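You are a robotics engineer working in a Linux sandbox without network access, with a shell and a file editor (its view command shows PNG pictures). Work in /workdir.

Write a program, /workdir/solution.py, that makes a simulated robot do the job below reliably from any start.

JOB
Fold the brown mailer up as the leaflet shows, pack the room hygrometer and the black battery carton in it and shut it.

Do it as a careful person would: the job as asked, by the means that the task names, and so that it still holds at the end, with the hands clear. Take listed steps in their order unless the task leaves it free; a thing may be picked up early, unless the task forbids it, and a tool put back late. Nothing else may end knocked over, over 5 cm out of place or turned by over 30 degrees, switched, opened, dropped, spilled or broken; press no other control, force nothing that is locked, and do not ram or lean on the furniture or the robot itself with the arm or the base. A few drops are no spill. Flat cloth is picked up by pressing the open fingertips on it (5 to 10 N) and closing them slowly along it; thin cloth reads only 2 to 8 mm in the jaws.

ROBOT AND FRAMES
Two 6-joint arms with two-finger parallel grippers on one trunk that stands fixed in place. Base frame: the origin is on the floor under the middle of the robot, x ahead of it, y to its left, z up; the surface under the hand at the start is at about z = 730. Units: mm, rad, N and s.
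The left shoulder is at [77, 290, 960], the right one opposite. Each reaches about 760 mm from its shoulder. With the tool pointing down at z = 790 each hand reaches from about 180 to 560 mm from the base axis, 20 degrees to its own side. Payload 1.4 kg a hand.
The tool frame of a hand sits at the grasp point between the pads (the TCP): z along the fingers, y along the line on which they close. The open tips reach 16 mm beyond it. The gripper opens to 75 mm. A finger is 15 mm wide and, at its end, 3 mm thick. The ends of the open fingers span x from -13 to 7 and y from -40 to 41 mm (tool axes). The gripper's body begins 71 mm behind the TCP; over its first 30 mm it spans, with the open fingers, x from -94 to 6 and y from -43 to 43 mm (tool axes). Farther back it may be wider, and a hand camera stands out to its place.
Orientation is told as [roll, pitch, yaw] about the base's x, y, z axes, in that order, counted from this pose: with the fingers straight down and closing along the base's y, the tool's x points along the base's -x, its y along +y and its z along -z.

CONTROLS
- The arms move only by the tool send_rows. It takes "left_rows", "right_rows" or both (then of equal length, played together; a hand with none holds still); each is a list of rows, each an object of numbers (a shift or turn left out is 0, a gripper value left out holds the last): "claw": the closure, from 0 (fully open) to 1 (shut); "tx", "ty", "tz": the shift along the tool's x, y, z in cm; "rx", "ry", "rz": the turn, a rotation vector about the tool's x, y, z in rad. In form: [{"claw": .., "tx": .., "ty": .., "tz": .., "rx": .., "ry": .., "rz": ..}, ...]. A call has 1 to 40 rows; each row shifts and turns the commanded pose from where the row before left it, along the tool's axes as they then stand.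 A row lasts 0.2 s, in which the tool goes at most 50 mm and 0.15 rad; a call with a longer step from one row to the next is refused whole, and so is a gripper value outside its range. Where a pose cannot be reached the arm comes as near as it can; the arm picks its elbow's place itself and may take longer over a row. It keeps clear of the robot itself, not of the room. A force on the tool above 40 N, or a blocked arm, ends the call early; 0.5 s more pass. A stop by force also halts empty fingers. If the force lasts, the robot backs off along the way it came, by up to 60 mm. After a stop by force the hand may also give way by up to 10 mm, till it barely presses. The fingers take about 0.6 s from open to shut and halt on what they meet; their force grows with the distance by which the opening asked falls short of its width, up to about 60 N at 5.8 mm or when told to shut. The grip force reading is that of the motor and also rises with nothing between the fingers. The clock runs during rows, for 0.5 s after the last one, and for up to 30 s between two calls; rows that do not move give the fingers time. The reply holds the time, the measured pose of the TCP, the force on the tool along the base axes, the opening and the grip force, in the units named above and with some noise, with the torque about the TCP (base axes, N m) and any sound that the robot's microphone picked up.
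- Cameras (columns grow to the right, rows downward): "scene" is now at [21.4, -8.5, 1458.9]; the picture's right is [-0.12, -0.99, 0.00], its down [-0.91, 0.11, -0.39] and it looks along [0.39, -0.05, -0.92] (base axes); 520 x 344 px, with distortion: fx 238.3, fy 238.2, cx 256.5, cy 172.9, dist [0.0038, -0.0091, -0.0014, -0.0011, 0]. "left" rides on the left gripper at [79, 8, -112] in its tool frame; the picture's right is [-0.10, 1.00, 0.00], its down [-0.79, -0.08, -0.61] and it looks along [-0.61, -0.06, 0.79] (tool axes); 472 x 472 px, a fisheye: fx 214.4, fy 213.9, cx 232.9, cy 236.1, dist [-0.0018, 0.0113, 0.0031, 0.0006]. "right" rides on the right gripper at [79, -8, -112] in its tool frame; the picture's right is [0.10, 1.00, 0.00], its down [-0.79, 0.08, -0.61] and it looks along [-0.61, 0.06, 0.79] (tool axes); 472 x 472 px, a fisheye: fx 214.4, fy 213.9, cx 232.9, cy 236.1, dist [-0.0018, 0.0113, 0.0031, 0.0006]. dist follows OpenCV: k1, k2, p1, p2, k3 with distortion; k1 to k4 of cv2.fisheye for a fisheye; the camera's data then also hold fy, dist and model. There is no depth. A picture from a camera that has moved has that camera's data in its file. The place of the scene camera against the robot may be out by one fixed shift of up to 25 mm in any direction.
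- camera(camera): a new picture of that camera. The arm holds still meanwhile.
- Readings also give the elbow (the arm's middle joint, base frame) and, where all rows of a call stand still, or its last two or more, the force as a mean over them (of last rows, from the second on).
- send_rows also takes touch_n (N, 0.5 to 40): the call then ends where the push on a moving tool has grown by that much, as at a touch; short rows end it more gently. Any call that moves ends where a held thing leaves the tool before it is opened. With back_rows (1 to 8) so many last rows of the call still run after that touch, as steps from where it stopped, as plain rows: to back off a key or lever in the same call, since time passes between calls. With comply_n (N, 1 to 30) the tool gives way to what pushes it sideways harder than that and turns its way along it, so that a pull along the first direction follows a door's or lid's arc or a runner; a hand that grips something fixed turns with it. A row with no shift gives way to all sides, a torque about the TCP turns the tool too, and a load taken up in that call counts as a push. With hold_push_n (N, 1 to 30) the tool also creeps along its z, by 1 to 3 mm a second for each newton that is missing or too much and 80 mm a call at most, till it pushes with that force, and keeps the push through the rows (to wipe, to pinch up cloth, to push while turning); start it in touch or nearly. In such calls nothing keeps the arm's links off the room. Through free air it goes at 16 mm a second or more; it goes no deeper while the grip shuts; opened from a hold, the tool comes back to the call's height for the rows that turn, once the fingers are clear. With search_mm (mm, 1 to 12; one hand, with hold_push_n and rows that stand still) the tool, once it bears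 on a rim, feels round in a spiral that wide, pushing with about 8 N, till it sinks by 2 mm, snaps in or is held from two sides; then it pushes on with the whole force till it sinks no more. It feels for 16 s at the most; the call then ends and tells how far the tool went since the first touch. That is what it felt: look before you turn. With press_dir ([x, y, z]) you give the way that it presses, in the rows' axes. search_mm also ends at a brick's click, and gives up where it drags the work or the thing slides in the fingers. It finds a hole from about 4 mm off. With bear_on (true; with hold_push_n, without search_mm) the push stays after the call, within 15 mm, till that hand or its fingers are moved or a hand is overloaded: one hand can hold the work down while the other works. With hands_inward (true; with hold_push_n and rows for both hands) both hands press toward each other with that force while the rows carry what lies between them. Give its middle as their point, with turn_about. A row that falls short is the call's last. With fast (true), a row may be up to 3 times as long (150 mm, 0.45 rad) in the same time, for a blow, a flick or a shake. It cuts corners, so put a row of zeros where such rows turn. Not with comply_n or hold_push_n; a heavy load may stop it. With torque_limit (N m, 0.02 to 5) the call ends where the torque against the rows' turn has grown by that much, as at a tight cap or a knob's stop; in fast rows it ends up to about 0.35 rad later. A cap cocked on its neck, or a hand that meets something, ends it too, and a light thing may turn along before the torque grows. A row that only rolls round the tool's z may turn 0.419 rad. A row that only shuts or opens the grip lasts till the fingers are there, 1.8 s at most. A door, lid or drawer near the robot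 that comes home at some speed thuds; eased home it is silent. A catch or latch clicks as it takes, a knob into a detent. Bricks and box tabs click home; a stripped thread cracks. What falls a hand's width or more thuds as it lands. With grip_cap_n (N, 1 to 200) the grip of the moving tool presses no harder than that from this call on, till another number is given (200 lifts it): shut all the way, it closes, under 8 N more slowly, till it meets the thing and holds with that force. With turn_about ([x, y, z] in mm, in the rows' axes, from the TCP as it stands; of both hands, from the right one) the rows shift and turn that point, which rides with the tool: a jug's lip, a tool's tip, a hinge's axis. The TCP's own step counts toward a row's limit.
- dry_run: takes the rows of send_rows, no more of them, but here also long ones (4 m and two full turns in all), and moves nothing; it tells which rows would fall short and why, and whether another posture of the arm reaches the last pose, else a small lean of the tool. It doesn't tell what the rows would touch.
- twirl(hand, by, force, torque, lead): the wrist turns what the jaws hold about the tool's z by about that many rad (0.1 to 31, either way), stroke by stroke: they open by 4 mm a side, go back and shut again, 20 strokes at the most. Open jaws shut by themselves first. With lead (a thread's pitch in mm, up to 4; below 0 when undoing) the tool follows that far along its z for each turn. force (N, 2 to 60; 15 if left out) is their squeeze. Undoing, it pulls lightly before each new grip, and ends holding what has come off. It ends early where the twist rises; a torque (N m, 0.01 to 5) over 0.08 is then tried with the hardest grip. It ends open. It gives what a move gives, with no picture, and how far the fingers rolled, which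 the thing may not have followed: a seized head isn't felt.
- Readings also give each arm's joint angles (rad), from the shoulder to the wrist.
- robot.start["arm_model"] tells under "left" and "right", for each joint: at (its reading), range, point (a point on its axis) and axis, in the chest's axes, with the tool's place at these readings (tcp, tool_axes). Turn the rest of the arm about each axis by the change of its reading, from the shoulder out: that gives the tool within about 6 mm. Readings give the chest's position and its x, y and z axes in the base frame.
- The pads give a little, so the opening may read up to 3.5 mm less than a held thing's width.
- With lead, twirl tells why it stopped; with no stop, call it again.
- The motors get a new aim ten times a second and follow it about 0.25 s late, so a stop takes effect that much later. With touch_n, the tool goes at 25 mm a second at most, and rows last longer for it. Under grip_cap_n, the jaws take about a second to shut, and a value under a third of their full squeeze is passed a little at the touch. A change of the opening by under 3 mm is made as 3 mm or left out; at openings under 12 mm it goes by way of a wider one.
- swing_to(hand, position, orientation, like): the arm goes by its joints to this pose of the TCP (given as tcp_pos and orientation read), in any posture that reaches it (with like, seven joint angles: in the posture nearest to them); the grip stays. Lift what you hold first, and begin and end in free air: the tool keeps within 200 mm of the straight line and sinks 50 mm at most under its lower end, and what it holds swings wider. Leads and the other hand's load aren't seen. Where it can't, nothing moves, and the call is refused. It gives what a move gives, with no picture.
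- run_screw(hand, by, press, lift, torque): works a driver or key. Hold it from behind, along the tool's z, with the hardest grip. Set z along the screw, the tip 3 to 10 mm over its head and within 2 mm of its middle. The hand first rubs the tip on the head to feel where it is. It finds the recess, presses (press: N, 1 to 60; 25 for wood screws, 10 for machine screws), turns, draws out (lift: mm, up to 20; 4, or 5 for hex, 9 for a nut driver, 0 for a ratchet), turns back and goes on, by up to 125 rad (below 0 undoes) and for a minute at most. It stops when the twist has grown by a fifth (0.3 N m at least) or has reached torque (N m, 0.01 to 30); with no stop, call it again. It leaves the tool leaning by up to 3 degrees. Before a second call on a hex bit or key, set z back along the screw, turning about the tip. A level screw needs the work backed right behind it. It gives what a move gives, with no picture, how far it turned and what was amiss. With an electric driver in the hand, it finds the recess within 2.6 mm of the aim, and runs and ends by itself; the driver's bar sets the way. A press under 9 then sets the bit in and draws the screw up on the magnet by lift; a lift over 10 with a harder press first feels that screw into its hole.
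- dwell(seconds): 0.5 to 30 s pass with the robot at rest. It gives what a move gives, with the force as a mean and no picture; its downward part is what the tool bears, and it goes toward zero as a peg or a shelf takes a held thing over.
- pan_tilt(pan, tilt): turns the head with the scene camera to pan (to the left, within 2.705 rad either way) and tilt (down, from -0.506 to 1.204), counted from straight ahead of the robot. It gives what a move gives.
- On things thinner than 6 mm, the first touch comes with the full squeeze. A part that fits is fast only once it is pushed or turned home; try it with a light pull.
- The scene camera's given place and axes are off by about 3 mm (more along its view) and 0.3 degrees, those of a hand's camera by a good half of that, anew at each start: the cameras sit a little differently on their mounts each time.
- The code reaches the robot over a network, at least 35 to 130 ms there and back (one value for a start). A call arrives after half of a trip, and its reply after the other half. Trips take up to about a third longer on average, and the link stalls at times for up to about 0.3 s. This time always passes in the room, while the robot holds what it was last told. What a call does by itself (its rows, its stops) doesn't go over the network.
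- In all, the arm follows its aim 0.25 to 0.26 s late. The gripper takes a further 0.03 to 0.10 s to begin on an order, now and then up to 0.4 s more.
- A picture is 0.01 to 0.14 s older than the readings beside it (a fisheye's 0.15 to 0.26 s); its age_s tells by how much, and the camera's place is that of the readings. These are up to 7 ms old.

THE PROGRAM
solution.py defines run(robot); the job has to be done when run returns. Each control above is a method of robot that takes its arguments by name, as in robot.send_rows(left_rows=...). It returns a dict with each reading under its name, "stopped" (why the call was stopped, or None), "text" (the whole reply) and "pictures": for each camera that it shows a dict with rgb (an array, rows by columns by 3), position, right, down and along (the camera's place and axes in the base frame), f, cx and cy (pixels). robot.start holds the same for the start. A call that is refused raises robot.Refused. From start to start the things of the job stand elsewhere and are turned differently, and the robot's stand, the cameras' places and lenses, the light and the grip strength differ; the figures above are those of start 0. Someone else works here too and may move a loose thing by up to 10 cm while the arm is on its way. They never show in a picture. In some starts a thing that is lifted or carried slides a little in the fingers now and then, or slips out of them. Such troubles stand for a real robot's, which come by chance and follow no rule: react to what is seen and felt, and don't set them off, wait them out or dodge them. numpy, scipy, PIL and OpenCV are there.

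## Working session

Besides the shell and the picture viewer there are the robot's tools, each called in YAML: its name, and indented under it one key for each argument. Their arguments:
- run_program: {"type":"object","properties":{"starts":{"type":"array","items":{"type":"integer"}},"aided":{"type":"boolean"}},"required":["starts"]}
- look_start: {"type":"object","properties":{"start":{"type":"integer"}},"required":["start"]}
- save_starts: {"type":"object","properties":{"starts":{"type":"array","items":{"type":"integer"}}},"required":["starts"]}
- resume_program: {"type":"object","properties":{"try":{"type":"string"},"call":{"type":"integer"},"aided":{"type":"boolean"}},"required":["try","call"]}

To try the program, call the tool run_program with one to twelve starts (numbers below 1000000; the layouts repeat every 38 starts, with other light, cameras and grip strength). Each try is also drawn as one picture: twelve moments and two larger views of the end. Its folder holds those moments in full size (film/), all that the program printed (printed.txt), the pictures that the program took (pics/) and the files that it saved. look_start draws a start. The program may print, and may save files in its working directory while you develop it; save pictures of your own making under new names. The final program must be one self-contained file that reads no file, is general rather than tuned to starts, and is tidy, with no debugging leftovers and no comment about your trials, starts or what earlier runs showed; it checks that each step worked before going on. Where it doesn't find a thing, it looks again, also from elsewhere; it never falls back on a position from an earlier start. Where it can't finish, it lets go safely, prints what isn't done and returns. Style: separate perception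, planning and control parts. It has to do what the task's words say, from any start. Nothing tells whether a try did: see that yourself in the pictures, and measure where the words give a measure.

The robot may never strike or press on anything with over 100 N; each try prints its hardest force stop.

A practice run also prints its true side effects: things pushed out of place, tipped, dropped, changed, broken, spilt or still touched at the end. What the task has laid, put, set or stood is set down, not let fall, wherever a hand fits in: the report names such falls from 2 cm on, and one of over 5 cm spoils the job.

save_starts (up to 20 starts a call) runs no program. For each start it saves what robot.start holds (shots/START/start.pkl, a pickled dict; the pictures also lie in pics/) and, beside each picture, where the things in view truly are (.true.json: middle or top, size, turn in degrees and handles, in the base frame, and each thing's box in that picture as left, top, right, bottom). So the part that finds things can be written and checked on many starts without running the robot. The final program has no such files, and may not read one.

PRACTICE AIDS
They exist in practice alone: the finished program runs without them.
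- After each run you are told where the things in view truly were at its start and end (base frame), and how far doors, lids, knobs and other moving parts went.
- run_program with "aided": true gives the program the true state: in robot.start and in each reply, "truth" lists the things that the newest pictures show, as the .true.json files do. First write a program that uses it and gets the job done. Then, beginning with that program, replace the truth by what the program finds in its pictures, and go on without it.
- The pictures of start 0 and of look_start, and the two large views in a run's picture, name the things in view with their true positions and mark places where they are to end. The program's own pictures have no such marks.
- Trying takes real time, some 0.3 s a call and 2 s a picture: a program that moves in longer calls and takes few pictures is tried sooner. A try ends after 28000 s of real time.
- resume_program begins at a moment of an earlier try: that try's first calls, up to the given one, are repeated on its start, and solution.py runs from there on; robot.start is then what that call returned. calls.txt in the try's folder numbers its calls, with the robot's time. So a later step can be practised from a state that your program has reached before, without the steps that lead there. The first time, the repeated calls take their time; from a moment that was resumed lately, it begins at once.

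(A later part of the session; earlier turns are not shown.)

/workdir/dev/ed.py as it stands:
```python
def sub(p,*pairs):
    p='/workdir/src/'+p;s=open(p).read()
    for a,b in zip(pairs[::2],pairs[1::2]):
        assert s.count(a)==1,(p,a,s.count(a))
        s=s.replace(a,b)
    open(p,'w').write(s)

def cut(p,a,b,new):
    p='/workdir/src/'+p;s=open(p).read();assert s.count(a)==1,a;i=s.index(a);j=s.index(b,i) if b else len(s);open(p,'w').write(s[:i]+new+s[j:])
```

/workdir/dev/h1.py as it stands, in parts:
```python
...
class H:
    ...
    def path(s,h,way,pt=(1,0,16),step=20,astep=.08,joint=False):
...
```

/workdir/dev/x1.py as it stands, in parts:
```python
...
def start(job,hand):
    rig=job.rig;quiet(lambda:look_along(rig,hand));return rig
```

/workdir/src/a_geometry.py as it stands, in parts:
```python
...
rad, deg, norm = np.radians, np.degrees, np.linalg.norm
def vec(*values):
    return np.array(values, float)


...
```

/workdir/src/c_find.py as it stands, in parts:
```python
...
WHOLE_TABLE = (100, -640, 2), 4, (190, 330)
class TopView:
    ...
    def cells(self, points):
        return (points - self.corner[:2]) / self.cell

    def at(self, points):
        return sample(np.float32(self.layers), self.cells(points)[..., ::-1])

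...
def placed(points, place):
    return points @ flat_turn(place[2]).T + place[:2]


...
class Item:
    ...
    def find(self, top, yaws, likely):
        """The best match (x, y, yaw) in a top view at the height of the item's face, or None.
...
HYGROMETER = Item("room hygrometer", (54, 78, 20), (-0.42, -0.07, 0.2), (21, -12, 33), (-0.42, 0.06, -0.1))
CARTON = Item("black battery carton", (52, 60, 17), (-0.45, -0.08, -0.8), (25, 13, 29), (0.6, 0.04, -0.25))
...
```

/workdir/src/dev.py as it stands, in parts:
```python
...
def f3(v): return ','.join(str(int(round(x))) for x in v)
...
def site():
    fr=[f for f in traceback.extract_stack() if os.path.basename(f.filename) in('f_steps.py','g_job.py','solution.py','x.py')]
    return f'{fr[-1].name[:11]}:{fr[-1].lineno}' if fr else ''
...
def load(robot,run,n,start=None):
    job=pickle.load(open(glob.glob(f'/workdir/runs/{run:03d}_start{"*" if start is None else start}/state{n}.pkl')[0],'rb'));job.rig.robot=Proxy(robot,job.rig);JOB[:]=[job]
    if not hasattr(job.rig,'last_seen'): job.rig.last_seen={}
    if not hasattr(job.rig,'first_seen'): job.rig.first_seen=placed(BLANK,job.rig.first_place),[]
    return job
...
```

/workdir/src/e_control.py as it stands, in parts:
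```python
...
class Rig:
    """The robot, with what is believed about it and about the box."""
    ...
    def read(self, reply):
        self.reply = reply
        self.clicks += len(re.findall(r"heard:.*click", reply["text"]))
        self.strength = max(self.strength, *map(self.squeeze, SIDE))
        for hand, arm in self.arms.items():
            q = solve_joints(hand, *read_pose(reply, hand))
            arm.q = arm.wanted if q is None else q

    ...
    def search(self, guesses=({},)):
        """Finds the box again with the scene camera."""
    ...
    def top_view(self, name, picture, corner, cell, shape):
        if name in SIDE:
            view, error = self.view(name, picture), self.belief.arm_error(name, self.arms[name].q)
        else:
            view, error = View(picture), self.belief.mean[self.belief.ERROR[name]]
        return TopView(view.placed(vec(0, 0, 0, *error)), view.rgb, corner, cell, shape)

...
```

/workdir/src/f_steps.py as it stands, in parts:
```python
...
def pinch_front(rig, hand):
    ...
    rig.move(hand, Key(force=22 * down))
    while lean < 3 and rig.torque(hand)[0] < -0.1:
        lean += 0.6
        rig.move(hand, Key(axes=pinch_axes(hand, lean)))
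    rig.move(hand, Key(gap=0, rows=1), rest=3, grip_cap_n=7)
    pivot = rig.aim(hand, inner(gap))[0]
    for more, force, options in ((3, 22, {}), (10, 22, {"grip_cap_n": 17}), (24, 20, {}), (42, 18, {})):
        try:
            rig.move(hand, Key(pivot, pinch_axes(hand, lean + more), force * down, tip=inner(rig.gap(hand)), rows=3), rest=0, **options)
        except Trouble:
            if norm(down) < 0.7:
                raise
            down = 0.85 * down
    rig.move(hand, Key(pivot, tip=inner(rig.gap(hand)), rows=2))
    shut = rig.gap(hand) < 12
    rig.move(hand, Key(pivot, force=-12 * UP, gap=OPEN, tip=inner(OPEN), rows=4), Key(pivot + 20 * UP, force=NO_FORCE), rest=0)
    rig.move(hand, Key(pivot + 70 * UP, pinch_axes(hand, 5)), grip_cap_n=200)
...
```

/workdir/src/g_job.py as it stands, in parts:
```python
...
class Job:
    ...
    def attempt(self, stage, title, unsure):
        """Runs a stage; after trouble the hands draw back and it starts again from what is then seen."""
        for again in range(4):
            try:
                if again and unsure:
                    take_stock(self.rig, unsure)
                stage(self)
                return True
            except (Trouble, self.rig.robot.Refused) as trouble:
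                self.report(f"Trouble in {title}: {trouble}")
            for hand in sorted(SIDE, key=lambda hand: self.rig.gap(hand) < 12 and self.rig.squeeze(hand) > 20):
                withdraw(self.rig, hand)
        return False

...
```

```bash
cd /workdir && cat > dev/leverstat.py <<'EOF'
import re,glob,sys
import numpy as np
rows=[]
for f in sorted(glob.glob('/workdir/runs/*/log.txt')):
    n=int(f.split('/')[-2][:3])
    if n<int(sys.argv[1]): continue
    F=0;cur=None
    for l in open(f):
        if l.startswith('== mark'):
            cur=dict(F0=F,steps=[],run=f.split('/')[-2],n=int(l.split()[2]),place=l.split()[4]) if 'pinch_front' in l else None
            if cur: rows.append(cur)
        m=re.search(r' F=(-?\d+)',l)
        if m: F=int(m[1])
        m=re.match(r'\d+ pinch_front:(\d+) ([lr]) (-?\d+),(-?\d+),(-?\d+) e(-?\d+),(-?\d+),(-?\d+).*? F(-?\d+),(-?\d+),(-?\d+) g(\d+)/?(\d*)',l)
        if m and cur: cur['steps'].append((int(m[1]),m[2],int(m[4]),int(m[5]),int(m[11]),int(m[12]),int(m[13] or 0),F));cur['F1']=F
R=[r for r in rows if r['F0']<8 and 'F1' in r]
print(len(R),'first levers',sum(r['F1']>12 for r in R),'ok')
for r in sorted(R,key=lambda r:r['F1']>12):
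    s=[x for x in r['steps'] if x[2]>-100][:3]
    if len(sys.argv)>2: print(r['run'][:3]+r['run'][9:],r['n'],r['place'],s[0][1] if s else '',' | '.join(f'v{x[2]} g{x[5]}/{x[6]} F{x[7]}' for x in s),'->',r['F1'])
EOF
python3 dev/leverstat.py 117 v | cut -c1-110
```

```text
103 first levers 33 ok
11750 37 351,80,-107 l v-72 g61/5 F4 | v-71 g61/15 F11 | v-66 g44/0 F3 -> 3
11751 34 361,17,-96 l v-68 g65/4 F3 | v-67 g65/14 F12 | v-55 g34/0 F5 -> 5
11752 26 406,85,-90 l v-70 g68/6 F4 | v-67 g67/14 F12 | v-61 g40/0 F7 -> 7
11754 47 528,18,-161 r v-62 g68/11 F4 | v-62 g68/13 F13 | v-60 g54/0 F8 -> 8
11755 4 402,-73,-78 l v-62 g70/5 F3 | v-63 g69/14 F12 | v-65 g65/10 F29 -> 9
11756 14 374,140,-91 l v-68 g64/6 F3 | v-68 g64/15 F11 | v-59 g31/0 F4 -> 4
11757 4 448,-80,-106 r v-67 g70/9 F3 | v-68 g69/14 F12 | v-67 g64/9 F28 -> 7
11758 13 440,-67,-84 l v-67 g68/10 F0 | v-68 g67/16 F10 | v-58 g43/0 F0 -> 0
11758 31 437,-66,-83 l v-67 g67/19 F2 | v-68 g67/15 F10 | v-58 g44/0 F2 -> 2
11760 4 394,213,-60 l v-60 g58/0 F0 | v-42 g0/0 F0 | v-67 g0/18 F0 -> 0
11760 23 400,202,-60 l v-63 g68/0 F0 | v-56 g45/0 F0 | v-58 g23/0 F0 -> 0
11760 41 399,201,-60 l v-65 g65/6 F5 | v-65 g65/6 F5 -> 5
11760 68 416,207,-60 l v-64 g65/20 F2 | v-66 g65/15 F10 | v-56 g46/0 F5 -> 5
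11761 13 377,17,-92 l v-65 g56/0 F0 | v-60 g37/0 F0 | v-59 g16/0 F0 -> 0
11761 30 377,17,-92 l v-64 g59/0 F0 | v-59 g40/0 F0 | v-58 g20/0 F0 -> 0
11761 47 373,16,-91 l v-68 g67/6 F4 | v-66 g67/16 F12 | v-62 g56/0 F6 -> 6
11762 12 382,16,-89 l v-59 g59/0 F0 | v-58 g43/4 F0 | v-62 g23/0 F0 -> 0
11762 30 387,14,-89 l v-60 g67/5 F3 | v-60 g67/4 F3 -> 3
11762 54 402,15,-91 r v-71 g67/6 F3 | v-70 g67/15 F11 | v-70 g59/0 F5 -> 5
11763 15 377,126,-88 l v-66 g63/16 F2 | v-70 g61/14 F10 | v-65 g43/0 F0 -> 0
11854 53 395,19,-90 l v-68 g66/8 F3 | v-67 g65/15 F11 | v-65 g63/8 F26 -> 5
11860 13 372,144,-89 l v-60 g56/6 F0 | v-59 g38/0 F0 | v-57 g15/0 F0 -> 0
11860 31 369,141,-88 l v-63 g66/19 F2 | v-64 g66/16 F10 | v-59 g50/0 F5 -> 5
11862 13 389,28,-89 l v-61 g70/8 F3 | v-61 g69/7 F3 -> 3
11862 39 408,27,-90 r v-70 g66/11 F0 | v-63 g45/0 F0 | v-61 g22/0 F0 -> 0
11862 57 404,27,-91 r v-68 g66/18 F3 | v-69 g65/16 F11 | v-67 g56/0 F6 -> 6
11864 12 388,13,-89 l v-73 g62/14 F4 | v-73 g62/13 F12 | v-67 g45/0 F2 -> 2
11866 23 362,143,-95 l v-66 g68/20 F3 | v-65 g67/16 F11 | v-67 g59/0 F6 -> 6
11868 15 417,-38,-88 l v-64 g68/10 F2 | v-65 g68/15 F12 | v-69 g58/0 F6 -> 6
11870 15 420,-56,-83 l v-65 g67/16 F3 | v-66 g66/14 F12 | v-67 g54/0 F5 -> 5
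11870 122 405,-20,-86 l v-66 g67/15 F9 | v-66 g67/13 F18 | v-67 g57/0 F9 -> 9
11871 13 383,122,-91 l v-70 g70/7 F3 | v-68 g69/14 F11 | v-66 g58/0 F7 -> 7
11872 13 398,-108,-84 l v-64 g69/6 F3 | v-65 g68/12 F12 | v-54 g34/0 F2 -> 2
11872 34 394,-108,-83 l v-65 g69/9 F5 | v-66 g68/12 F14 | v-60 g50/0 F5 -> 5
11873 14 441,3,-102 r v-67 g70/7 F3 | v-67 g70/14 F11 | v-66 g64/7 F28 -> 7
11874 74 445,-19,-91 l v-69 g65/18 F3 | v-70 g65/13 F11 | v-69 g51/0 F4 -> 4
11875 13 387,98,-89 l v-69 g69/6 F3 | v-67 g69/13 F12 | v-69 g62/6 F26 -> 6
12062 13 389,28,-89 l v-62 g68/20 F3 | v-63 g68/18 F11 | v-63 g58/0 F7 -> 7
1251041 12 341,96,-104 l v-69 g66/5 F4 | v-68 g65/11 F12 | v-63 g50/0 F0 -> 0
1251041 31 342,94,-104 l v-72 g39/0 F0 | v-69 g20/0 F0 | v-69 g0/42 F0 -> 0
1251041 50 345,94,-105 l v-69 g65/13 F4 | v-69 g65/11 F12 | v-61 g48/0 F1 -> 1
1251041 68 344,96,-105 l v-70 g67/10 F5 | v-69 g66/11 F13 | v-70 g52/0 F5 -> 5
1253007 4 396,113,-93 l v-71 g66/9 F0 | v-69 g66/12 F9 | v-60 g43/0 F1 -> 1
1253007 19 385,106,-92 l v-70 g68/6 F5 | v-68 g67/12 F13 | v-61 g45/0 F6 -> 6
1304029 22 343,59,-111 l v-69 g68/7 F4 | v-69 g65/12 F12 | v-69 g58/0 F5 -> 5
1304029 41 345,57,-112 l v-65 g72/4 F9 | v-66 g69/12 F18 | v-68 g53/0 F8 -> 8
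1304033 4 380,96,-93 l v-71 g68/9 F0 | v-70 g67/16 F10 | v-65 g53/0 F6 -> 6
1304036 15 383,61,-85 l v-68 g66/6 F0 | v-69 g65/15 F10 | v-62 g48/0 F2 -> 2
1304039 15 363,78,-100 l v-70 g67/6 F4 | v-66 g66/14 F12 | v-59 g49/0 F5 -> 5
1304042 15 427,109,-84 l v-72 g60/6 F4 | v-69 g59/17 F11 | v-60 g34/0 F0 -> 0
1304042 35 430,107,-84 l v-67 g69/7 F2 | v-65 g68/13 F11 | v-57 g52/0 F4 -> 4
1304042 54 428,107,-84 l v-66 g70/6 F8 | v-64 g69/12 F16 | v-63 g54/0 F10 -> 10
1304045 4 397,-82,-78 l v-62 g68/17 F3 | v-63 g68/15 F11 | v-63 g50/0 F6 -> 6
1304048 23 416,-102,-98 r v-67 g66/9 F2 | v-68 g65/14 F10 | v-62 g52/0 F5 -> 5
1304051 23 381,19,-93 l v-66 g66/8 F2 | v-66 g65/14 F11 | v-66 g56/0 F4 -> 4
1304051 42 379,19,-92 l v-65 g66/7 F7 | v-66 g65/13 F16 | v-65 g49/0 F7 -> 7
1304054 12 381,17,-84 r v-63 g67/10 F2 | v-65 g66/12 F11 | v-57 g48/0 F4 -> 4
1304054 31 383,19,-84 r v-65 g66/5 F4 | v-66 g65/13 F12 | v-55 g20/0 F5 -> 5
1304054 49 382,20,-84 r v-65 g67/8 F7 | v-65 g66/12 F16 | v-67 g56/0 F7 -> 7
1304057 30 323,39,-117 l v-69 g66/6 F4 | v-69 g63/11 F11 | v-68 g50/0 F0 -> 0
1304057 49 322,40,-116 l v-66 g70/6 F4 | v-66 g67/10 F12 | v-62 g50/0 F0 -> 0
1304057 69 323,39,-116 l v-67 g70/6 F4 | v-66 g66/10 F12 | v-65 g53/0 F0 -> 0
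1304057 97 315,73,-120 l v-68 g68/9 F4 | v-68 g63/10 F12 | v-67 g51/0 F1 -> 1
1304057 116 316,74,-120 l v-66 g68/8 F6 | v-68 g61/14 F14 | v-65 g40/0 F1 -> 1
1304064 4 466,33,-136 r v-61 g69/11 F3 | v-66 g61/10 F12 | v-65 g44/0 F0 -> 0
1304064 26 459,22,-135 r v-53 g54/0 F0 | v-55 g30/0 F0 | v-54 g0/39 F0 -> 0
1304064 49 456,25,-135 r v-59 g70/10 F5 | v-61 g68/11 F13 | v-61 g48/0 F4 -> 4
1304064 73 454,27,-135 r v-59 g70/8 F8 | v-62 g67/10 F16 | v-66 g60/6 F27 -> 6
1304065 13 386,100,-87 l v-68 g67/11 F0 | v-68 g67/14 F10 | v-59 g46/0 F0 -> 0
1304065 32 384,99,-87 l v-66 g70/10 F2 | v-65 g70/13 F12 | v-65 g65/10 F28 -> 8
11750 53 351,80,-107 l v-66 g67/16 F7 | v-67 g66/14 F15 | v-68 g59/17 F28 -> 20
11751 52 363,14,-96 l v-65 g66/8 F7 | v-66 g65/12 F16 | v-67 g59/15 F28 -> 21
11752 44 404,84,-90 l v-67 g70/9 F9 | v-65 g70/14 F18 | v-66 g62/7 F33 -> 21
11756 30 373,139,-91 l v-68 g66/6 F7 | v-67 g66/15 F15 | v-68 g59/8 F25 -> 18
11757 33 429,-72,-99 r v-68 g71/6 F10 | v-66 g70/13 F19 | v-69 g58/13 F33 -> 24
11758 49 433,-67,-82 l v-67 g67/19 F5 | v-68 g66/16 F14 | v-69 g59/18 F28 -> 16
11760 85 416,206,-60 l v-64 g67/8 F5 | v-65 g66/15 F15 | v-66 g59/5 F30 -> 22
11761 65 373,17,-91 l v-67 g65/17 F10 | v-67 g65/15 F18 | v-68 g58/14 F32 -> 23
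11762 72 396,13,-92 r v-69 g68/8 F9 | v-68 g68/14 F18 | v-69 g58/11 F30 -> 21
11763 30 376,124,-88 l v-68 g66/6 F4 | v-66 g65/14 F12 | v-67 g59/16 F26 -> 19
11854 72 395,18,-90 l v-65 g66/10 F5 | v-64 g65/16 F15 | v-63 g63/8 F30 -> 21
11860 50 370,140,-89 l v-64 g64/8 F5 | v-66 g64/15 F14 | v-68 g59/16 F29 -> 22
11862 77 398,25,-91 r v-69 g67/17 F10 | v-69 g67/14 F18 | v-68 g59/8 F32 -> 23
11864 32 385,14,-88 l v-71 g63/14 F6 | v-70 g63/13 F14 | v-69 g59/17 F28 -> 20
11866 42 363,142,-95 l v-66 g68/18 F9 | v-66 g67/16 F17 | v-68 g60/8 F32 -> 23
11868 34 415,-38,-88 l v-66 g69/5 F9 | v-65 g68/14 F18 | v-69 g59/14 F32 -> 24
11871 32 384,119,-91 l v-69 g66/16 F12 | v-67 g66/14 F19 | v-68 g59/13 F33 -> 24
11872 55 392,-108,-83 l v-65 g70/12 F8 | v-66 g68/12 F17 | v-68 g58/13 F33 -> 24
11873 36 441,0,-103 r v-68 g69/6 F11 | v-68 g68/14 F20 | v-67 g62/9 F36 -> 24
11874 93 439,-18,-90 l v-69 g65/5 F8 | v-70 g65/14 F17 | v-69 g59/14 F31 -> 22
11875 33 387,97,-89 l v-66 g71/5 F10 | v-62 g70/13 F19 | v-62 g67/8 F35 -> 24
12062 31 388,26,-89 l v-61 g68/19 F10 | v-62 g68/15 F19 | v-67 g58/17 F34 -> 24
1251041 87 345,97,-105 l v-73 g62/11 F10 | v-74 g61/12 F18 | v-73 g59/17 F32 -> 23
1253007 39 386,105,-92 l v-73 g61/15 F10 | v-73 g60/13 F18 | v-72 g58/11 F32 -> 23
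1304033 19 379,98,-92 l v-70 g66/16 F10 | v-68 g64/13 F17 | v-69 g59/18 F32 -> 23
1304036 33 384,61,-84 l v-65 g66/18 F5 | v-66 g66/16 F13 | v-66 g59/15 F25 -> 19
1304039 35 361,77,-100 l v-69 g65/15 F8 | v-67 g64/14 F16 | v-68 g59/8 F30 -> 23
1304045 25 389,-74,-78 l v-61 g68/4 F9 | v-63 g67/14 F18 | v-65 g61/8 F34 -> 24
1304048 42 414,-99,-98 r v-66 g65/15 F8 | v-67 g65/13 F16 | v-68 g59/17 F31 -> 22
1304051 61 377,20,-91 l v-68 g68/9 F10 | v-65 g67/13 F19 | v-67 g59/9 F30 -> 22
1304054 68 380,20,-85 r v-65 g66/13 F10 | v-66 g65/12 F18 | v-68 g58/12 F33 -> 24
1304057 136 316,77,-120 l v-67 g68/5 F6 | v-68 g62/8 F14 | v-70 g59/16 F28 -> 21
1304064 97 454,23,-135 r v-59 g70/4 F10 | v-62 g65/9 F19 | v-67 g58/15 F34 -> 25
```

```bash
cd /workdir && grep -n "class Item" -A62 src/c_find.py; python3 - <<'EOF'
import sys;sys.path.insert(0,'/workdir/src')
from dev import *
d=pickle.load(open('/workdir/runs/130_start4045/pic249l.pkl','rb'))
cv2.imwrite('/tmp/m.png',np.hstack([pickle.load(open(f'/workdir/runs/130_start4045/pic{n}l.pkl','rb'))['pic']['rgb'][...,::-1] for n in (249,268)]))
EOF
```

```text
77:class Item:
78-    """A thing to pack: its size, its colour and the printed patch on its face, as top view layers."""
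79-
80-    WEIGHTS = np.float32([1, 2.5, 0.35])
81-
82-    def __init__(self, name, size, colour, patch, patch_colour):
83-        self.name, self.size, self.colour, self.patch, self.patch_colour = name, size, colour, patch, patch_colour
84-
85-    def corners(self, spot):
86-        return placed(np.array([(-0.5, -0.5), (0.5, -0.5), (0.5, 0.5), (-0.5, 0.5)]) * self.size[:2], spot)
87-
88-    def drawing(self, yaw, skew, cell):
89-        """The item from above; skew is how far its foot seems to lie from its top."""
90-        def corners(half, low, high):
91-            return np.array([(-half, low), (half, low), (half, high), (-half, high)]) @ flat_turn(yaw).T
92-
93-        def cover(outline):
94-            return paint(np.zeros((size, size), np.uint8), outline, 255, cell)[..., None] / np.float32(255)
95-
96-        size, (width, length, _) = 2 * int(62 / cell) + 1, self.size
97-        face = corners(width / 2 - cell / 2, cell / 2 - length / 2, length / 2 - cell / 2)
98-        whole = cv2.convexHull(np.float32([*face, *(face + skew)]))[:, 0]
99-        image = cover(whole) * np.float32(self.colour)
100-        image += cover(corners(*self.patch)) * (np.float32(self.patch_colour) - np.float32(self.colour))
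101-        return cv2.GaussianBlur(image * self.WEIGHTS, (0, 0), 2 / cell)
102-
103-    def shows_print(self, top, spot):
104-        """Whether the patch's hue differs from the table's and from the rest of the face as it should."""
105-        def hues(along):
106-            return top.at(placed(np.array([[(a, b) for a in range(-20, 21, 2) for b in along]]), spot))[0, :, :2]
107-
108-        def share(seen, wanted):
109-            return np.percentile(seen @ wanted[:2], 70) / (wanted[:2] @ wanted[:2])
110-
111-        (_, low, high), colour = self.patch, vec(*self.patch_colour)
112-        patch, rest = hues(range(low + 2, high - 1, 2)), np.median(hues(range(3 - self.size[1] // 2, low - 2, 3)), axis=0)
113-        return share(patch, colour) > 0.15 and share(patch - rest, colour - self.colour) > 0.25
114-
115-    def find(self, top, yaws, likely):
116-        """The best match (x, y, yaw) in a top view at the height of the item's face, or None.
117-        Far from all the likely places a match has to be better."""
118-        places = grid(top.corner, top.cell * X, top.cell * Y, *top.layers.shape[:2])[..., :2]
119-        handicap = 0.15 * np.all([norm(places - place[:2], axis=2) > 150 for place in likely], axis=0)
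120-        middle = top.place(*(vec(*top.layers.shape[:2]) / 2))
121-        skew = (top.eye[:2] - middle) * self.size[2] / top.eye[2]
122-        image = np.clip(top.layers, (-0.5, -0.2, -1), (0.7, 0.2, 0.4)).astype(np.float32) * self.WEIGHTS
123-        size = len(self.drawing(0, skew, top.cell))
124-        window = cv2.getStructuringElement(cv2.MORPH_ELLIPSE, (size, size)).astype(np.float32)
125-        window /= window.sum()
126-        variance = (cv2.filter2D(image**2, -1, window) - cv2.filter2D(image, -1, window) ** 2).sum(2)
127-        matches = []
128-        for yaw in yaws:
129-            drawing = self.drawing(yaw, skew, top.cell)
130-            drawing -= (drawing * window[..., None]).sum((0, 1))
131-            kernel = drawing * window[..., None] / np.sqrt((drawing**2 * window[..., None]).sum())
132-            match = sum(cv2.filter2D(image[..., k], -1, kernel[..., k]) for k in range(3)) / np.sqrt(variance + 0.004)
133-            match -= handicap
134-            matches.append((match.max(), *top.place(*np.unravel_index(match.argmax(), match.shape)), yaw))
135-        spots = [vec(*spot) for score, *spot in sorted(matches, reverse=True) if score > 0.45]
136-        return next((spot for spot in spots if self.shows_print(top, spot)), None)
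137-
138-
139-HYGROMETER = Item("room hygrometer", (54, 78, 20), (-0.42, -0.07, 0.2), (21, -12, 33), (-0.42, 0.06, -0.1))
```

View /tmp/m.png

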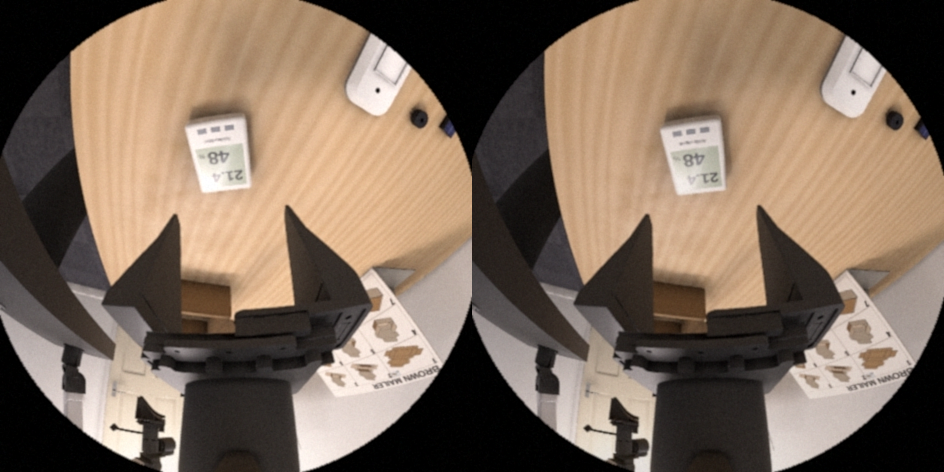

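```bash
cd /workdir && sed -n 1,76p src/c_find.py | grep -n "class TopView" -A32; sed -n 139,142p src/c_find.py; cat > dev/spotstat.py <<'EOF'
import sys,re;sys.path.insert(0,'/workdir/src')
import os;os.environ['OFF']='1'
from dev import *
import c_find
from multiprocessing import Pool
cases=[]
for f in sorted(glob.glob('/workdir/runs/*/log.txt')):
    if int(f.split('/')[-2][:3])<int(sys.argv[1]): continue
    for l in open(f):
        m=re.match(r'(\d+) SPOT ([lrs]) (\w+) (\S+)',l)
        if m and int(m[1])>10:
            p=f'{os.path.dirname(f)}/pic{int(m[1]):03d}{m[2]}.pkl'
            if os.path.exists(p): cases.append((p,m[3],m[4]))
def shares(item,top,spot):
    def hues(along): return top.at(placed(np.array([[(a, b) for a in range(-20, 21, 2) for b in along]]), spot))[0, :, :2]
    def share(seen, wanted): return np.percentile(seen @ wanted[:2], 70) / (wanted[:2] @ wanted[:2])
    (_, low, high), colour = item.patch, vec(*item.patch_colour)
    patch, rest = hues(range(low + 2, high - 1, 2)), np.median(hues(range(3 - item.size[1] // 2, low - 2, 3)), axis=0)
    return share(patch, colour), share(patch - rest, colour - item.colour)
def one(c):
    p,name,res=c;d=pickle.load(open(p,'rb'));item=HYGROMETER if name=='ometer' else CARTON
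    t=d['things'].get(item.name)
    if not t or d['name']=='scene': return
    rig=Rig.__new__(Rig);rig.belief,rig.arms,rig.reply=d['belief'],d['arms'],d['reply']
    true=vec(*t['centre'][:2],t['yaw'])
    top=rig.top_view(d['name'],d['pic'],(*(true[:2]-150),item.size[2]),2,(150,150))
    seen=[];old=item.shows_print
    item.shows_print=lambda top,spot:seen.append((spot,shares(item,top,spot))) or False
    item.find(top,range(-180,180,10),[true]);del item.shows_print
    if not seen: return (name,p[14:],res,None,None,None)
    best=max(seen,key=lambda s:min(s[1][0]/.15,s[1][1]/.25))
    return name,p[14:],res,np.round(seen[0][1],2).tolist(),np.round(best[1],2).tolist(),f3(seen[0][0]-true)
with Pool(8) as P: R=[r for r in P.map(one,cases) if r]
for n in ('ometer','carton'):
    r=[x for x in R if x[0]==n];print(n,len(r))
    for x in [x for x in r if x[3] is None]: print(*x)
    r=[x for x in r if x[3]]
    for x in sorted(r,key=lambda x:min(x[4][0]/.15,x[4][1]/.25))[:8]: print(*x)
    print(np.percentile([x[3] for x in r],[0,5,50,95],axis=0).T.round(2).tolist())
EOF
nproc; time python3 dev/spotstat.py 114
```

```text
11:class TopView:
12-    """A picture laid onto a level plane above the table, rows along x and columns along y. Its layers
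13-    are the warmth, the greenness and the lightness of each cell, counted from the table's."""
14-
15-    def __init__(self, camera, rgb, corner, cell, shape):
16-        self.corner, self.cell, self.eye = vec(*corner), cell, camera.position
17-        pixels = camera.project(grid(self.corner, cell * X, cell * Y, *shape))
18-        logs = np.log(sample(cv2.GaussianBlur(rgb.astype(np.float32), (0, 0), 0.6), pixels) + 4)
19-        red, green, blue = logs.transpose(2, 0, 1)
20-        layers = np.dstack([red - blue, green - (red + blue) / 2, logs.mean(2)])
21-        lit = layers[layers[..., 2] >= np.percentile(layers[..., 2], 50)]
22-        self.layers = layers - np.median(lit[lit[:, 0] >= np.percentile(lit[:, 0], 40)], axis=0)
23-
24-    def place(self, row, column):
25-        return self.corner[:2] + self.cell * vec(row, column)
26-
27-    def cells(self, points):
28-        return (points - self.corner[:2]) / self.cell
29-
30-    def at(self, points):
31-        return sample(np.float32(self.layers), self.cells(points)[..., ::-1])
32-
33-    def bare(self):
34-        """Cells that have the colour of wood or card."""
35-        warmth, green, light = cv2.GaussianBlur(self.layers, (0, 0), 0.7).transpose(2, 0, 1)
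36-        return (np.abs(warmth - 0.08) < 0.28) & (np.abs(green) < 0.12) & (light > -0.9)
37-
38-
39-def paint(image, outline, colour, cell):
40-    """Fills an outline, given in mm from the image's middle."""
41-    corners = np.round((np.array(outline)[:, ::-1] / cell + len(image) // 2) * 16).astype(np.int32)
42-    return cv2.fillPoly(image, [corners], colour, cv2.LINE_AA, 4)
43-
HYGROMETER = Item("room hygrometer", (54, 78, 20), (-0.42, -0.07, 0.2), (21, -12, 33), (-0.42, 0.06, -0.1))
CARTON = Item("black battery carton", (52, 60, 17), (-0.45, -0.08, -0.8), (25, 13, 29), (0.6, 0.04, -0.25))


2
ometer 125
ometer 118_start74/pic325l.pkl 516,224,-110 None None None
ometer 130_start4045/pic249l.pkl none [0.82, 0.24] [0.81, 0.24] -2,-6,-3
ometer 130_start4054/pic307l.pkl 350,270,-164 [0.88, 0.26] [0.88, 0.26] 0,-2,4
ometer 130_start4045/pic268l.pkl 378,288,-152 [0.81, 0.25] [0.8, 0.28] 0,-6,-3
ometer 130_start4045/pic290l.pkl 404,238,-156 [0.84, 0.28] [0.84, 0.29] 0,-6,-3
ometer 117_start55/pic257l.pkl 380,288,-156 [0.85, 0.3] [0.85, 0.3] 0,-4,-3
ometer 130_start4054/pic288l.pkl 350,276,-166 [1.0, 0.35] [1.0, 0.35] 0,4,4
ometer 118_start54/pic304l.pkl 392,328,-6 [0.94, 0.36] [0.94, 0.36] -4,0,5
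ometer 130_start4039/pic264l.pkl 398,386,4 [0.84, 0.37] [0.83, 0.38] -2,-2,-5
[[0.53, 0.74, 0.8, 0.89], [0.24, 0.35, 0.6, 0.66]]
carton 112
carton 116_start47/pic307l.pkl 666,574,-6 None None None
carton 116_start45/pic287r.pkl 256,-206,-100 [0.29, 0.56] [0.29, 0.56] -4,0,0
carton 116_start40/pic296r.pkl 454,-454,-126 [0.42, 0.58] [0.45, 0.6] 0,-4,-4
carton 116_start48/pic284r.pkl 332,-254,-142 [0.41, 0.61] [0.41, 0.61] -2,4,1
carton 118_start71/pic284r.pkl 344,-240,-122 [0.45, 0.64] [0.45, 0.64] -2,2,2
carton 130_start4057/pic406r.pkl 260,-264,10 [0.43, 0.65] [0.45, 0.65] -10,6,20
carton 114_start29/pic429r.pkl 260,-258,16 [0.43, 0.64] [0.47, 0.66] -10,2,18
carton 116_start40/pic271r.pkl 394,-380,-124 [0.56, 0.66] [0.56, 0.66] 2,-2,-5
carton 116_start49/pic286r.pkl 414,-224,-44 [0.46, 0.66] [0.49, 0.67] -2,2,-13
[[0.29, 0.46, 1.02, 1.5], [0.56, 0.65, 0.97, 1.2]]
real	0m20.734s
user	0m39.912s
sys	0m0.758s
```

```bash
cd /workdir && cat > dev/spotstat2.py <<'EOF'
exec(open('/workdir/dev/spotstat.py').read().split('def one')[0])
def one(c):
    p,name,res=c;d=pickle.load(open(p,'rb'));item=HYGROMETER if name=='ometer' else CARTON
    t=d['things'].get(item.name)
    if not t or d['name']!='scene': return
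    rig=Rig.__new__(Rig);rig.belief,rig.arms,rig.reply=d['belief'],d['arms'],d['reply']
    true=vec(*t['centre'][:2],t['yaw'])
    top=rig.top_view('scene',d['pic'],(*WHOLE_TABLE[0][:2],item.size[2]),*WHOLE_TABLE[1:])
    seen=[]
    item.shows_print=lambda top,spot:seen.append((spot,shares(item,top,spot))) or False
    item.find(top,range(-180,180,10),[rig.belief.place,true])
    good=[s for s in seen if norm((s[0]-true)[:2])<20];seen.clear()
    r,c=np.round(top.cells(true[:2])).astype(int);k=int(48/top.cell);top.layers[max(0,r-k):r+k,max(0,c-k):c+k]=0
    item.find(top,range(-180,180,10),[rig.belief.place,true]);del item.shows_print
    m=lambda S:np.round(max((s[1] for s in S),key=lambda s:min(s[0]/.15,s[1]/.25)),2).tolist() if S else None
    return name,p[14:],res,m(good),m([s for s in seen if norm((s[0]-true)[:2])>20])
with Pool(2) as P: R=[r for r in P.map(one,cases) if r]
for n in ('ometer','carton'):
    r=[x for x in R if x[0]==n];print(n,len(r))
    for x in [x for x in r if x[3] is None]: print(*x)
    key=lambda v:min(v[0]/.15,v[1]/.25)
    for x in sorted([x for x in r if x[3]],key=lambda x:key(x[3]))[:5]: print('true',*x)
    for x in sorted([x for x in r if x[4]],key=lambda x:-key(x[4]))[:5]: print('false',*x)
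EOF
time python3 dev/spotstat2.py 116
```

```text
ometer 101
true ometer 118_start72/pic250s.pkl 364,224,158 [0.72, 0.31] [1.0, 0.05]
true ometer 118_start72/pic271s.pkl 396,-72,6 [0.7, 0.31] [1.0, 0.04]
true ometer 117_start52/pic281s.pkl 368,96,0 [0.69, 0.36] None
true ometer 117_start61/pic290s.pkl 372,64,0 [0.84, 0.4] None
true ometer 130_start4036/pic269s.pkl 372,100,0 [0.62, 0.4] None
false ometer 130_start4036/pic247s.pkl 352,400,158 [0.61, 0.45] [0.77, 0.12]
false ometer 117_start52/pic261s.pkl 424,444,6 [0.66, 0.48] [0.83, 0.09]
false ometer 130_start4039/pic261s.pkl 400,388,6 [0.79, 0.5] [0.96, 0.09]
false ometer 116_start44/pic217s.pkl 456,404,100 [0.83, 0.55] [0.86, 0.07]
false ometer 117_start57/pic249s.pkl 460,228,-82 [0.79, 0.47] [0.9, 0.06]
carton 103
true carton 116_start45/pic284s.pkl 264,-204,-100 [0.25, 0.52] [-0.04, 0.37]
true carton 117_start52/pic314s.pkl 344,4,174 [0.35, 0.47] [0.04, 0.27]
true carton 117_start52/pic285s.pkl 448,-256,50 [0.46, 0.5] [0.07, 0.28]
true carton 130_start4045/pic312s.pkl 416,-384,50 [0.36, 0.5] None
true carton 116_start40/pic290s.pkl 456,-440,-102 [0.33, 0.51] None
false carton 117_start56/pic276s.pkl 444,-212,-92 [0.56, 0.67] [0.76, 0.67]
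false carton 130_start4036/pic273s.pkl 344,-336,-112 [0.53, 0.58] [0.84, 0.61]
false carton 117_start60/pic389s.pkl 352,-232,114 [0.47, 0.61] [0.58, 0.57]
false carton 130_start4054/pic329s.pkl 360,-300,16 [0.66, 0.72] [0.83, 0.53]
false carton 116_start59/pic305s.pkl 780,-584,-4 [0.77, 0.76] [0.82, 0.52]
real	0m59.436s
user	1m56.407s
sys	0m0.623s
```

```bash
cd /workdir && python3 - <<'EOF'
import sys; sys.path.insert(0,'/workdir/dev')
from ed import sub,cut
sub('c_find.py','colour - self.colour) > 0.25','colour - self.colour) > 0.18')
sub('g_job.py','for again in range(4):','for again in range(6):')
EOF
cat > dev/lever.py <<'EOF'
import sys,re,inspect; sys.path.insert(0,'/workdir/src')
from dev import *
def variant(steps,rows=3):
    src=inspect.getsource(f_steps.pinch_front)
    src=re.sub(r'for more, force, options in .*:\n',f'for more, force, options in {steps}:\n',src).replace('rows=3), rest=0, **options',f'rows={rows}), rest=0, **options')
    ns=dict(vars(f_steps));exec(compile(src,'x.py','exec'),ns);return ns['pinch_front']
def make(cases,steps,rows=3):
    @guard
    def run(robot):
        t=robot.start['time_s']
        for r,s,n in cases:
            T=pickle.load(open(f'/workdir/runs/{r}_start{s}/state{n}.pkl','rb')).rig.reply
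            if abs(T['time_s']-t)<0.3: break
        job=load(robot,r,n,s);f=variant(steps,rows)
        f(job.rig,job.first_hand)
    return run
CASES=[(130,4057,30),(130,4064,4),(125,1041,12),(130,4054,12),(130,4042,15)]
EOF
cat > solution.py <<'EOF'
import sys; sys.path.insert(0,'/workdir/dev')
from lever import *
run=make(CASES,'((3,22,{}),(8,22,{"grip_cap_n":17}),(12,22,{}),(16,22,{}),(20,21,{}),(25,20,{}),(33,19,{}),(42,18,{}))')
EOF
```

```text
(no output)
```

resume_program:
  try: "130_start4057"
  call: 30
  aided: true

```text
start 4057: the program ran to its end; ended at 100 s after 23 calls; force stops 0; side effects: none; picture: runs/131_start4057/film.png
truly, at the start (base frame, mm): brown mailer middle [273.0, 132.0, 731.0], turned -64.0 degrees; room hygrometer middle [280.0, 402.0, 740.0], turned -145.0 degrees; brown mailer inside top [276.0, 134.0, 733.0], turned -64.0 degrees; black battery carton middle [270.0, -261.0, 738.0], turned -8.0 degrees; blue plug middle [374.0, -400.0, 736.0], turned 0.0 degrees; red plug middle [413.0, -428.0, 736.0], turned 0.0 degrees; yellow plug middle [452.0, -400.0, 736.0], turned 0.0 degrees; green plug middle [491.0, -430.0, 735.0], turned 0.0 degrees; brown mailer left back ear middle [299.0, 296.0, 731.0], turned to 0.0 degrees (shut 90.0, open 0.0); brown mailer left outer wall middle [210.0, 257.0, 731.0], turned to 0.0 degrees (shut 90.0, open 0.0); brown mailer left wall top middle [195.0, 289.0, 731.0], turned to 0.0 degrees (shut 90.0, open 0.0); brown mailer back wall middle [361.0, 176.0, 731.0], turned to -0.0 degrees (shut 90.0, open 0.0); brown mailer left lid wing middle [394.0, 327.0, 731.0], turned to 0.0 degrees (shut 90.0, open 0.0); brown mailer left inner wall middle [179.0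, 319.0, 731.0], turned to 0.0 degrees (shut 90.0, open 0.0); brown mailer lid middle [447.0, 219.0, 731.0], turned to 0.0 degrees (shut 90.0, open 0.0); brown mailer left front ear middle [126.0, 210.0, 731.0], turned to -0.0 degrees (shut 90.0, open 0.0)
truly, at the end (base frame, mm): brown mailer middle [328.0, 38.0, 732.0], turned -116.0 degrees; room hygrometer middle [280.0, 402.0, 740.0], turned -145.0 degrees; brown mailer inside top [331.0, 36.0, 733.0], turned -116.0 degrees; black battery carton middle [270.0, -261.0, 738.0], turned -8.0 degrees; brown mailer left front ear middle [301.0, 201.0, 732.0], turned to 0.0 degrees (shut 90.0, open 0.0); brown mailer front wall middle [240.0, 81.0, 732.0], turned to 0.5 degrees (shut 90.0, open 0.0); brown mailer left outer wall middle [390.0, 163.0, 732.0], turned to 0.0 degrees (shut 90.0, open 0.0); brown mailer left wall top middle [405.0, 194.0, 732.0], turned to 0.0 degrees (shut 90.0, open 0.0); brown mailer left inner wall middle [420.0, 225.0, 732.0], turned to 0.1 degrees (shut 90.0, open 0.0); brown mailer left back ear middle [474.0, 116.0, 732.0], turned to 0.2 degrees (shut 90.0, open 0.0); brown mailer back wall middle [416.0, -6.0, 732.0], turned to -0.0 degrees (shut 90.0, open 0.0); brown mailer right front ear middle [181.0, -40.0, 732.0], turned to 0.2 degrees (shut 90.0, open 0.0); brown mailer right outer wall middle [266.0, -88.0, 732.0], turned to 0.1 degrees (shut 90.0, open 0.0); blue plug middle [374.0, -400.0, 736.0], turned 0.0 degrees; brown mailer right wall top middle [250.0, -119.0, 732.0], turned to 0.1 degrees (shut 90.0, open 0.0); red plug middle [413.0, -428.0, 736.0], turned 0.0 degrees
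truly, parts that move: brown mailer left back ear turns from 90 (shut) to 0 (open) degrees: 0 at the start, 0 to 0.2 on the way, 0.2 at the end; brown mailer left outer wall turns from 90 (shut) to 0 (open) degrees: 0 at the start, 0 to 0 on the way, 0 at the end; brown mailer left wall top turns from 90 (shut) to 0 (open) degrees: 0 at the start, 0 to 0.1 on the way, 0 at the end; brown mailer back wall turns from 90 (shut) to 0 (open) degrees: -0 at the start, -0 to -0 on the way, -0 at the end; brown mailer left lid wing turns from 90 (shut) to 0 (open) degrees: 0 at the start, 0 to 0 on the way, 0 at the end; brown mailer left inner wall turns from 90 (shut) to 0 (open) degrees: 0 at the start, 0 to 0.1 on the way, 0.1 at the end; brown mailer lid turns from 90 (shut) to 0 (open) degrees: 0 at the start, 0 to 0 on the way, 0 at the end; brown mailer left front ear turns from 90 (shut) to 0 (open) degrees: -0 at the start, -0 to -0 on the way, 0 at the end
```

resume_program:
  try: "130_start4054"
  call: 12
  aided: true

```text
start 4054: the program ran to its end; ended at 60 s after 23 calls; force stops 0; side effects: none; picture: runs/132_start4054/film.png
truly, at the start (base frame, mm): brown mailer middle [314.0, 4.0, 731.0], turned -67.0 degrees; room hygrometer middle [316.0, 338.0, 740.0], turned -164.0 degrees; brown mailer inside top [317.0, 6.0, 733.0], turned -67.0 degrees; black battery carton middle [366.0, -301.0, 738.0], turned 16.0 degrees; brown mailer right outer wall middle [369.0, -124.0, 731.0], turned to 0.0 degrees (shut 90.0, open 0.0); brown mailer right wall top middle [383.0, -156.0, 731.0], turned to 0.0 degrees (shut 90.0, open 0.0); brown mailer left back ear middle [349.0, 166.0, 731.0], turned to 0.0 degrees (shut 90.0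, open 0.0); brown mailer right inner wall middle [396.0, -188.0, 731.0], turned to 0.0 degrees (shut 90.0, open 0.0); brown mailer right front ear middle [278.0, -158.0, 731.0], turned to -0.0 degrees (shut 90.0, open 0.0); brown mailer left lid wing middle [446.0, 192.0, 731.0], turned to 0.0 degrees (shut 90.0, open 0.0); brown mailer left outer wall middle [258.0, 133.0, 731.0], turned to 0.0 degrees (shut 90.0, open 0.0); brown mailer right back ear middle [456.0, -81.0, 731.0], turned to 0.0 degrees (shut 90.0, open 0.0); brown mailer left wall top middle [244.0, 165.0, 731.0], turned to 0.0 degrees (shut 90.0, open 0.0); brown mailer left inner wall middle [231.0, 196.0, 731.0], turned to 0.0 degrees (shut 90.0, open 0.0); brown mailer back wall middle [404.0, 43.0, 731.0], turned to -0.0 degrees (shut 90.0, open 0.0); brown mailer front wall middle [224.0, -35.0, 731.0], turned to 0.0 degrees (shut 90.0, open 0.0)
truly, at the end (base frame, mm): brown mailer middle [384.0, 16.0, 732.0], turned -84.0 degrees; room hygrometer middle [316.0, 338.0, 740.0], turned -164.0 degrees; brown mailer inside top [388.0, 16.0, 733.0], turned -84.0 degrees; black battery carton middle [366.0, -301.0, 738.0], turned 16.0 degrees; brown mailer right front ear middle [302.0, -129.0, 733.0], turned to 0.1 degrees (shut 90.0, open 0.0); brown mailer front wall middle [287.0, 5.0, 733.0], turned to 2.2 degrees (shut 90.0, open 0.0); brown mailer right outer wall middle [399.0, -124.0, 732.0], turned to 0.0 degrees (shut 90.0, open 0.0); brown mailer right wall top middle [402.0, -158.0, 732.0], turned to 0.1 degrees (shut 90.0, open 0.0); brown mailer right inner wall middle [406.0, -192.0, 732.0], turned to -0.0 degrees (shut 90.0, open 0.0); brown mailer right back ear middle [494.0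, -108.0, 732.0], turned to 0.0 degrees (shut 90.0, open 0.0); brown mailer back wall middle [482.0, 26.0, 732.0], turned to -0.1 degrees (shut 90.0, open 0.0); brown mailer left front ear middle [274.0, 140.0, 733.0], turned to 0.0 degrees (shut 90.0, open 0.0); brown mailer left outer wall middle [369.0, 155.0, 732.0], turned to 0.0 degrees (shut 90.0, open 0.0); brown mailer left wall top middle [366.0, 190.0, 732.0], turned to 0.0 degrees (shut 90.0, open 0.0); brown mailer left back ear middle [466.0, 160.0, 732.0], turned to 0.0 degrees (shut 90.0, open 0.0); brown mailer right lid wing middle [592.0, -84.0, 732.0], turned to 0.0 degrees (shut 90.0, open 0.0)
truly, parts that move: brown mailer right outer wall turns from 90 (shut) to 0 (open) degrees: 0 at the start, 0 to 0 on the way, 0 at the end; brown mailer right wall top turns from 90 (shut) to 0 (open) degrees: 0 at the start, 0 to 0.1 on the way, 0.1 at the end; brown mailer left back ear turns from 90 (shut) to 0 (open) degrees: 0 at the start, 0 to 0 on the way, 0 at the end; brown mailer right inner wall turns from 90 (shut) to 0 (open) degrees: 0 at the start, 0 to 0 on the way, -0 at the end; brown mailer right front ear turns from 90 (shut) to 0 (open) degrees: -0 at the start, -0 to 0.1 on the way, 0.1 at the end; brown mailer left lid wing turns from 90 (shut) to 0 (open) degrees: 0 at the start, 0 to 0 on the way, 0 at the end; brown mailer left outer wall turns from 90 (shut) to 0 (open) degrees: 0 at the start, 0 to 0 on the way, 0 at the end; brown mailer right back ear turns from 90 (shut) to 0 (open) degrees: 0 at the start, 0 to 0 on the way, 0 at the end
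```

```bash
cd /workdir && cut -c1-130 runs/131_*/log.txt runs/132_*/log.txt; cp sol_122.py solution.py
```

```text
31 pinch_front:11 l -84,-137,31 e0,-2,-1 F-1,3,-1 g75 box0,4,2,y1   
32 LOOK l q0.60 c6 n107 tip -89,-140,30 box0,5,2,y1 
33 pinch_front:14 l -85,-141,10 e-1,-5,-2 F-1,-1,2 g75 box0,5,2,y1   
34 pinch_front:15 l -86,-137,-2 e-2,-1,-2 F0,1,21 g75 box0,5,2,y1   
35 pinch_front:17 l -86,-137,-2 e-2,-1,-2 F0,1,23 g75 box0,5,2,y1   
36 pinch_front:20 l -86,-137,-2 e-2,-1,-2 F-1,2,18 g75 box0,5,2,y1   
37 pinch_front:20 l -86,-136,-2 e-2,-1,-2 F1,0,18 g75 box0,5,2,y1   
38 pinch_front:20 l -86,-136,-2 e-2,-1,-2 F0,-1,18 g75 box0,5,2,y1   
39 pinch_front:20 l -86,-137,-3 e-2,-1,-3 F0,-1,18 g75 box0,5,2,y1   
40 pinch_front:20 l -86,-136,-2 e-2,-1,-2 F0,-4,19 g75 box0,5,2,y1   
41 pinch_front:21 l -86,-135,-3 e-2,0,-3 F1,-4,19 g70/8 box-1,5,2,y1   
42 pinch_front:25 l -84,-66,-1 e0,-5,-3 F-3,-2,23 g70/8 box-1,5,2,y1 F=4  
43 pinch_front:25 l -84,-66,-1 e0,-6,-3 F-1,-2,20 g65/10 box-1,5,2,y1 F=10  
44 pinch_front:25 l -84,-70,-1 e0,-9,-2 F-1,-3,21 g60/12 box-1,5,2,y1 F=14  
45 pinch_front:25 l -85,-58,-6 e-1,3,-7 F-1,1,16 g15 box-1,2,2,y1 F=0  
46 pinch_front:25 l -85,-72,-3 e-1,-11,-4 F0,-2,16 g0 box-1,0,2,y1   
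47 pinch_front:25 l -85,-78,0 e-1,-17,-1 r-4,0,-1 F-1,-2,17 g0 box-1,0,2,y1   
48 pinch_front:25 l -85,-77,1 e-1,-17,-1 r-4,-1,-1 F-1,-3,15 g0 box-1,0,2,y1   
49 pinch_front:25 l -84,-76,1 e0,-16,-1 r-4,-1,-1 F-1,-4,13 g0 box-1,0,2,y1   
50 pinch_front:30 l -84,-76,1 e0,-16,0 r-4,-1,-1 F-1,-4,13 g0 box-1,0,2,y1   
51 pinch_front:32 l -83,-55,21 e1,6,-1 F0,0,-1 g75 box-2,6,2,y1   
52 pinch_front:33 l -82,-56,74 e2,5,2 F0,2,0 g75 box-2,6,2,y1   
53 LOOK l q0.56 c0 n120 s49,46,50,50 tip -79,-57,75 box-1,4,2,y1  F~1(0)/0.5
END 53 lbe=0 lo=0 lt=0 B=-0 lw=0 li=0 L=0 lfe=0 rfe=0 rt=0 ri=0 ro=0 F=0 rbe=0 rw=0
13 pinch_front:11 r 87,-139,29 e3,-3,-3 F-1,2,-1 g75 box2,2,2,y0   
14 LOOK r q0.53 c4 n102 tip 92,-140,28 box2,2,2,y0 
15 pinch_front:14 r 86,-139,10 e2,-4,-2 F1,-1,1 g75 box2,2,2,y0   
16 pinch_front:15 r 89,-138,-3 e5,-3,-3 F1,0,24 g75 box2,2,2,y0   
17 pinch_front:17 r 89,-138,-3 e5,-3,-3 F2,0,24 g75 box2,2,2,y0   
18 pinch_front:20 r 89,-139,-3 e5,-3,-3 F2,1,26 g75 box2,2,2,y0   
19 pinch_front:20 r 89,-138,-3 e5,-2,-3 F2,-2,24 g75 box2,2,2,y0   
20 pinch_front:20 r 89,-137,-3 e5,-2,-3 F2,-2,24 g75 box2,2,2,y0   
21 pinch_front:20 r 89,-138,-3 e5,-2,-3 F2,-4,23 g75 box2,2,2,y0   
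22 pinch_front:20 r 90,-136,-3 e6,-1,-3 F1,-7,23 g75 box2,2,2,y0   
23 pinch_front:21 r 90,-136,-3 e6,-1,-3 F1,-5,23 g73/4 box2,2,2,y0   
24 pinch_front:25 r 91,-64,-3 e7,-3,-4 F4,-4,26 g66/15 box2,2,2,y0 F=4  
25 pinch_front:25 r 90,-65,-1 e6,-5,-3 F2,-3,25 g66/14 box2,2,2,y0 F=9  
26 pinch_front:25 r 90,-65,-1 e6,-4,-2 F1,-4,24 g66/12 box2,2,2,y0 F=14  
27 pinch_front:25 r 90,-65,-1 e6,-4,-2 F2,-4,23 g65/10 box2,2,2,y0 F=18  
28 pinch_front:25 r 88,-58,-4 e4,2,-5 F0,1,17 g40 box2,2,2,y0 F=2  
29 pinch_front:25 r 88,-60,-5 e4,0,-7 F0,1,15 g14 box2,1,2,y0   
30 pinch_front:25 r 88,-66,-4 e4,-5,-5 F0,-2,15 g0/33 box3,-1,2,y0   
31 pinch_front:25 r 88,-71,0 e4,-10,-1 F1,-2,16 g0/33 box3,-1,2,y0   
32 pinch_front:30 r 88,-71,0 e4,-10,-1 F0,-3,16 g0/33 box3,-1,2,y0   
33 pinch_front:32 r 81,-56,22 e-3,4,1 F0,0,-2 g75 box1,3,2,y0   
34 pinch_front:33 r 82,-58,74 e-1,2,2 F0,3,0 g75 box1,3,2,y0   
35 LOOK r q0.51 c0 n121 s33,29,34,34 tip 82,-59,75 box3,2,2,y0  F~2(2)/0.4
END 35 ro=0 rt=0 lbe=0 ri=-0 rfe=0 lw=0 lo=0 rbe=0 lt=0 li=0 B=-0 F=2 lfe=0 rw=0 L=0
```

```bash
cd /workdir && cat > solution.py <<'EOF'
import sys; sys.path.insert(0,'/workdir/dev')
from lever import *
run=make(CASES,'((3,22,{}),(27,21,{"grip_cap_n":17}),(44,18,{}))')
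EOF
```

```text
(no output)
```

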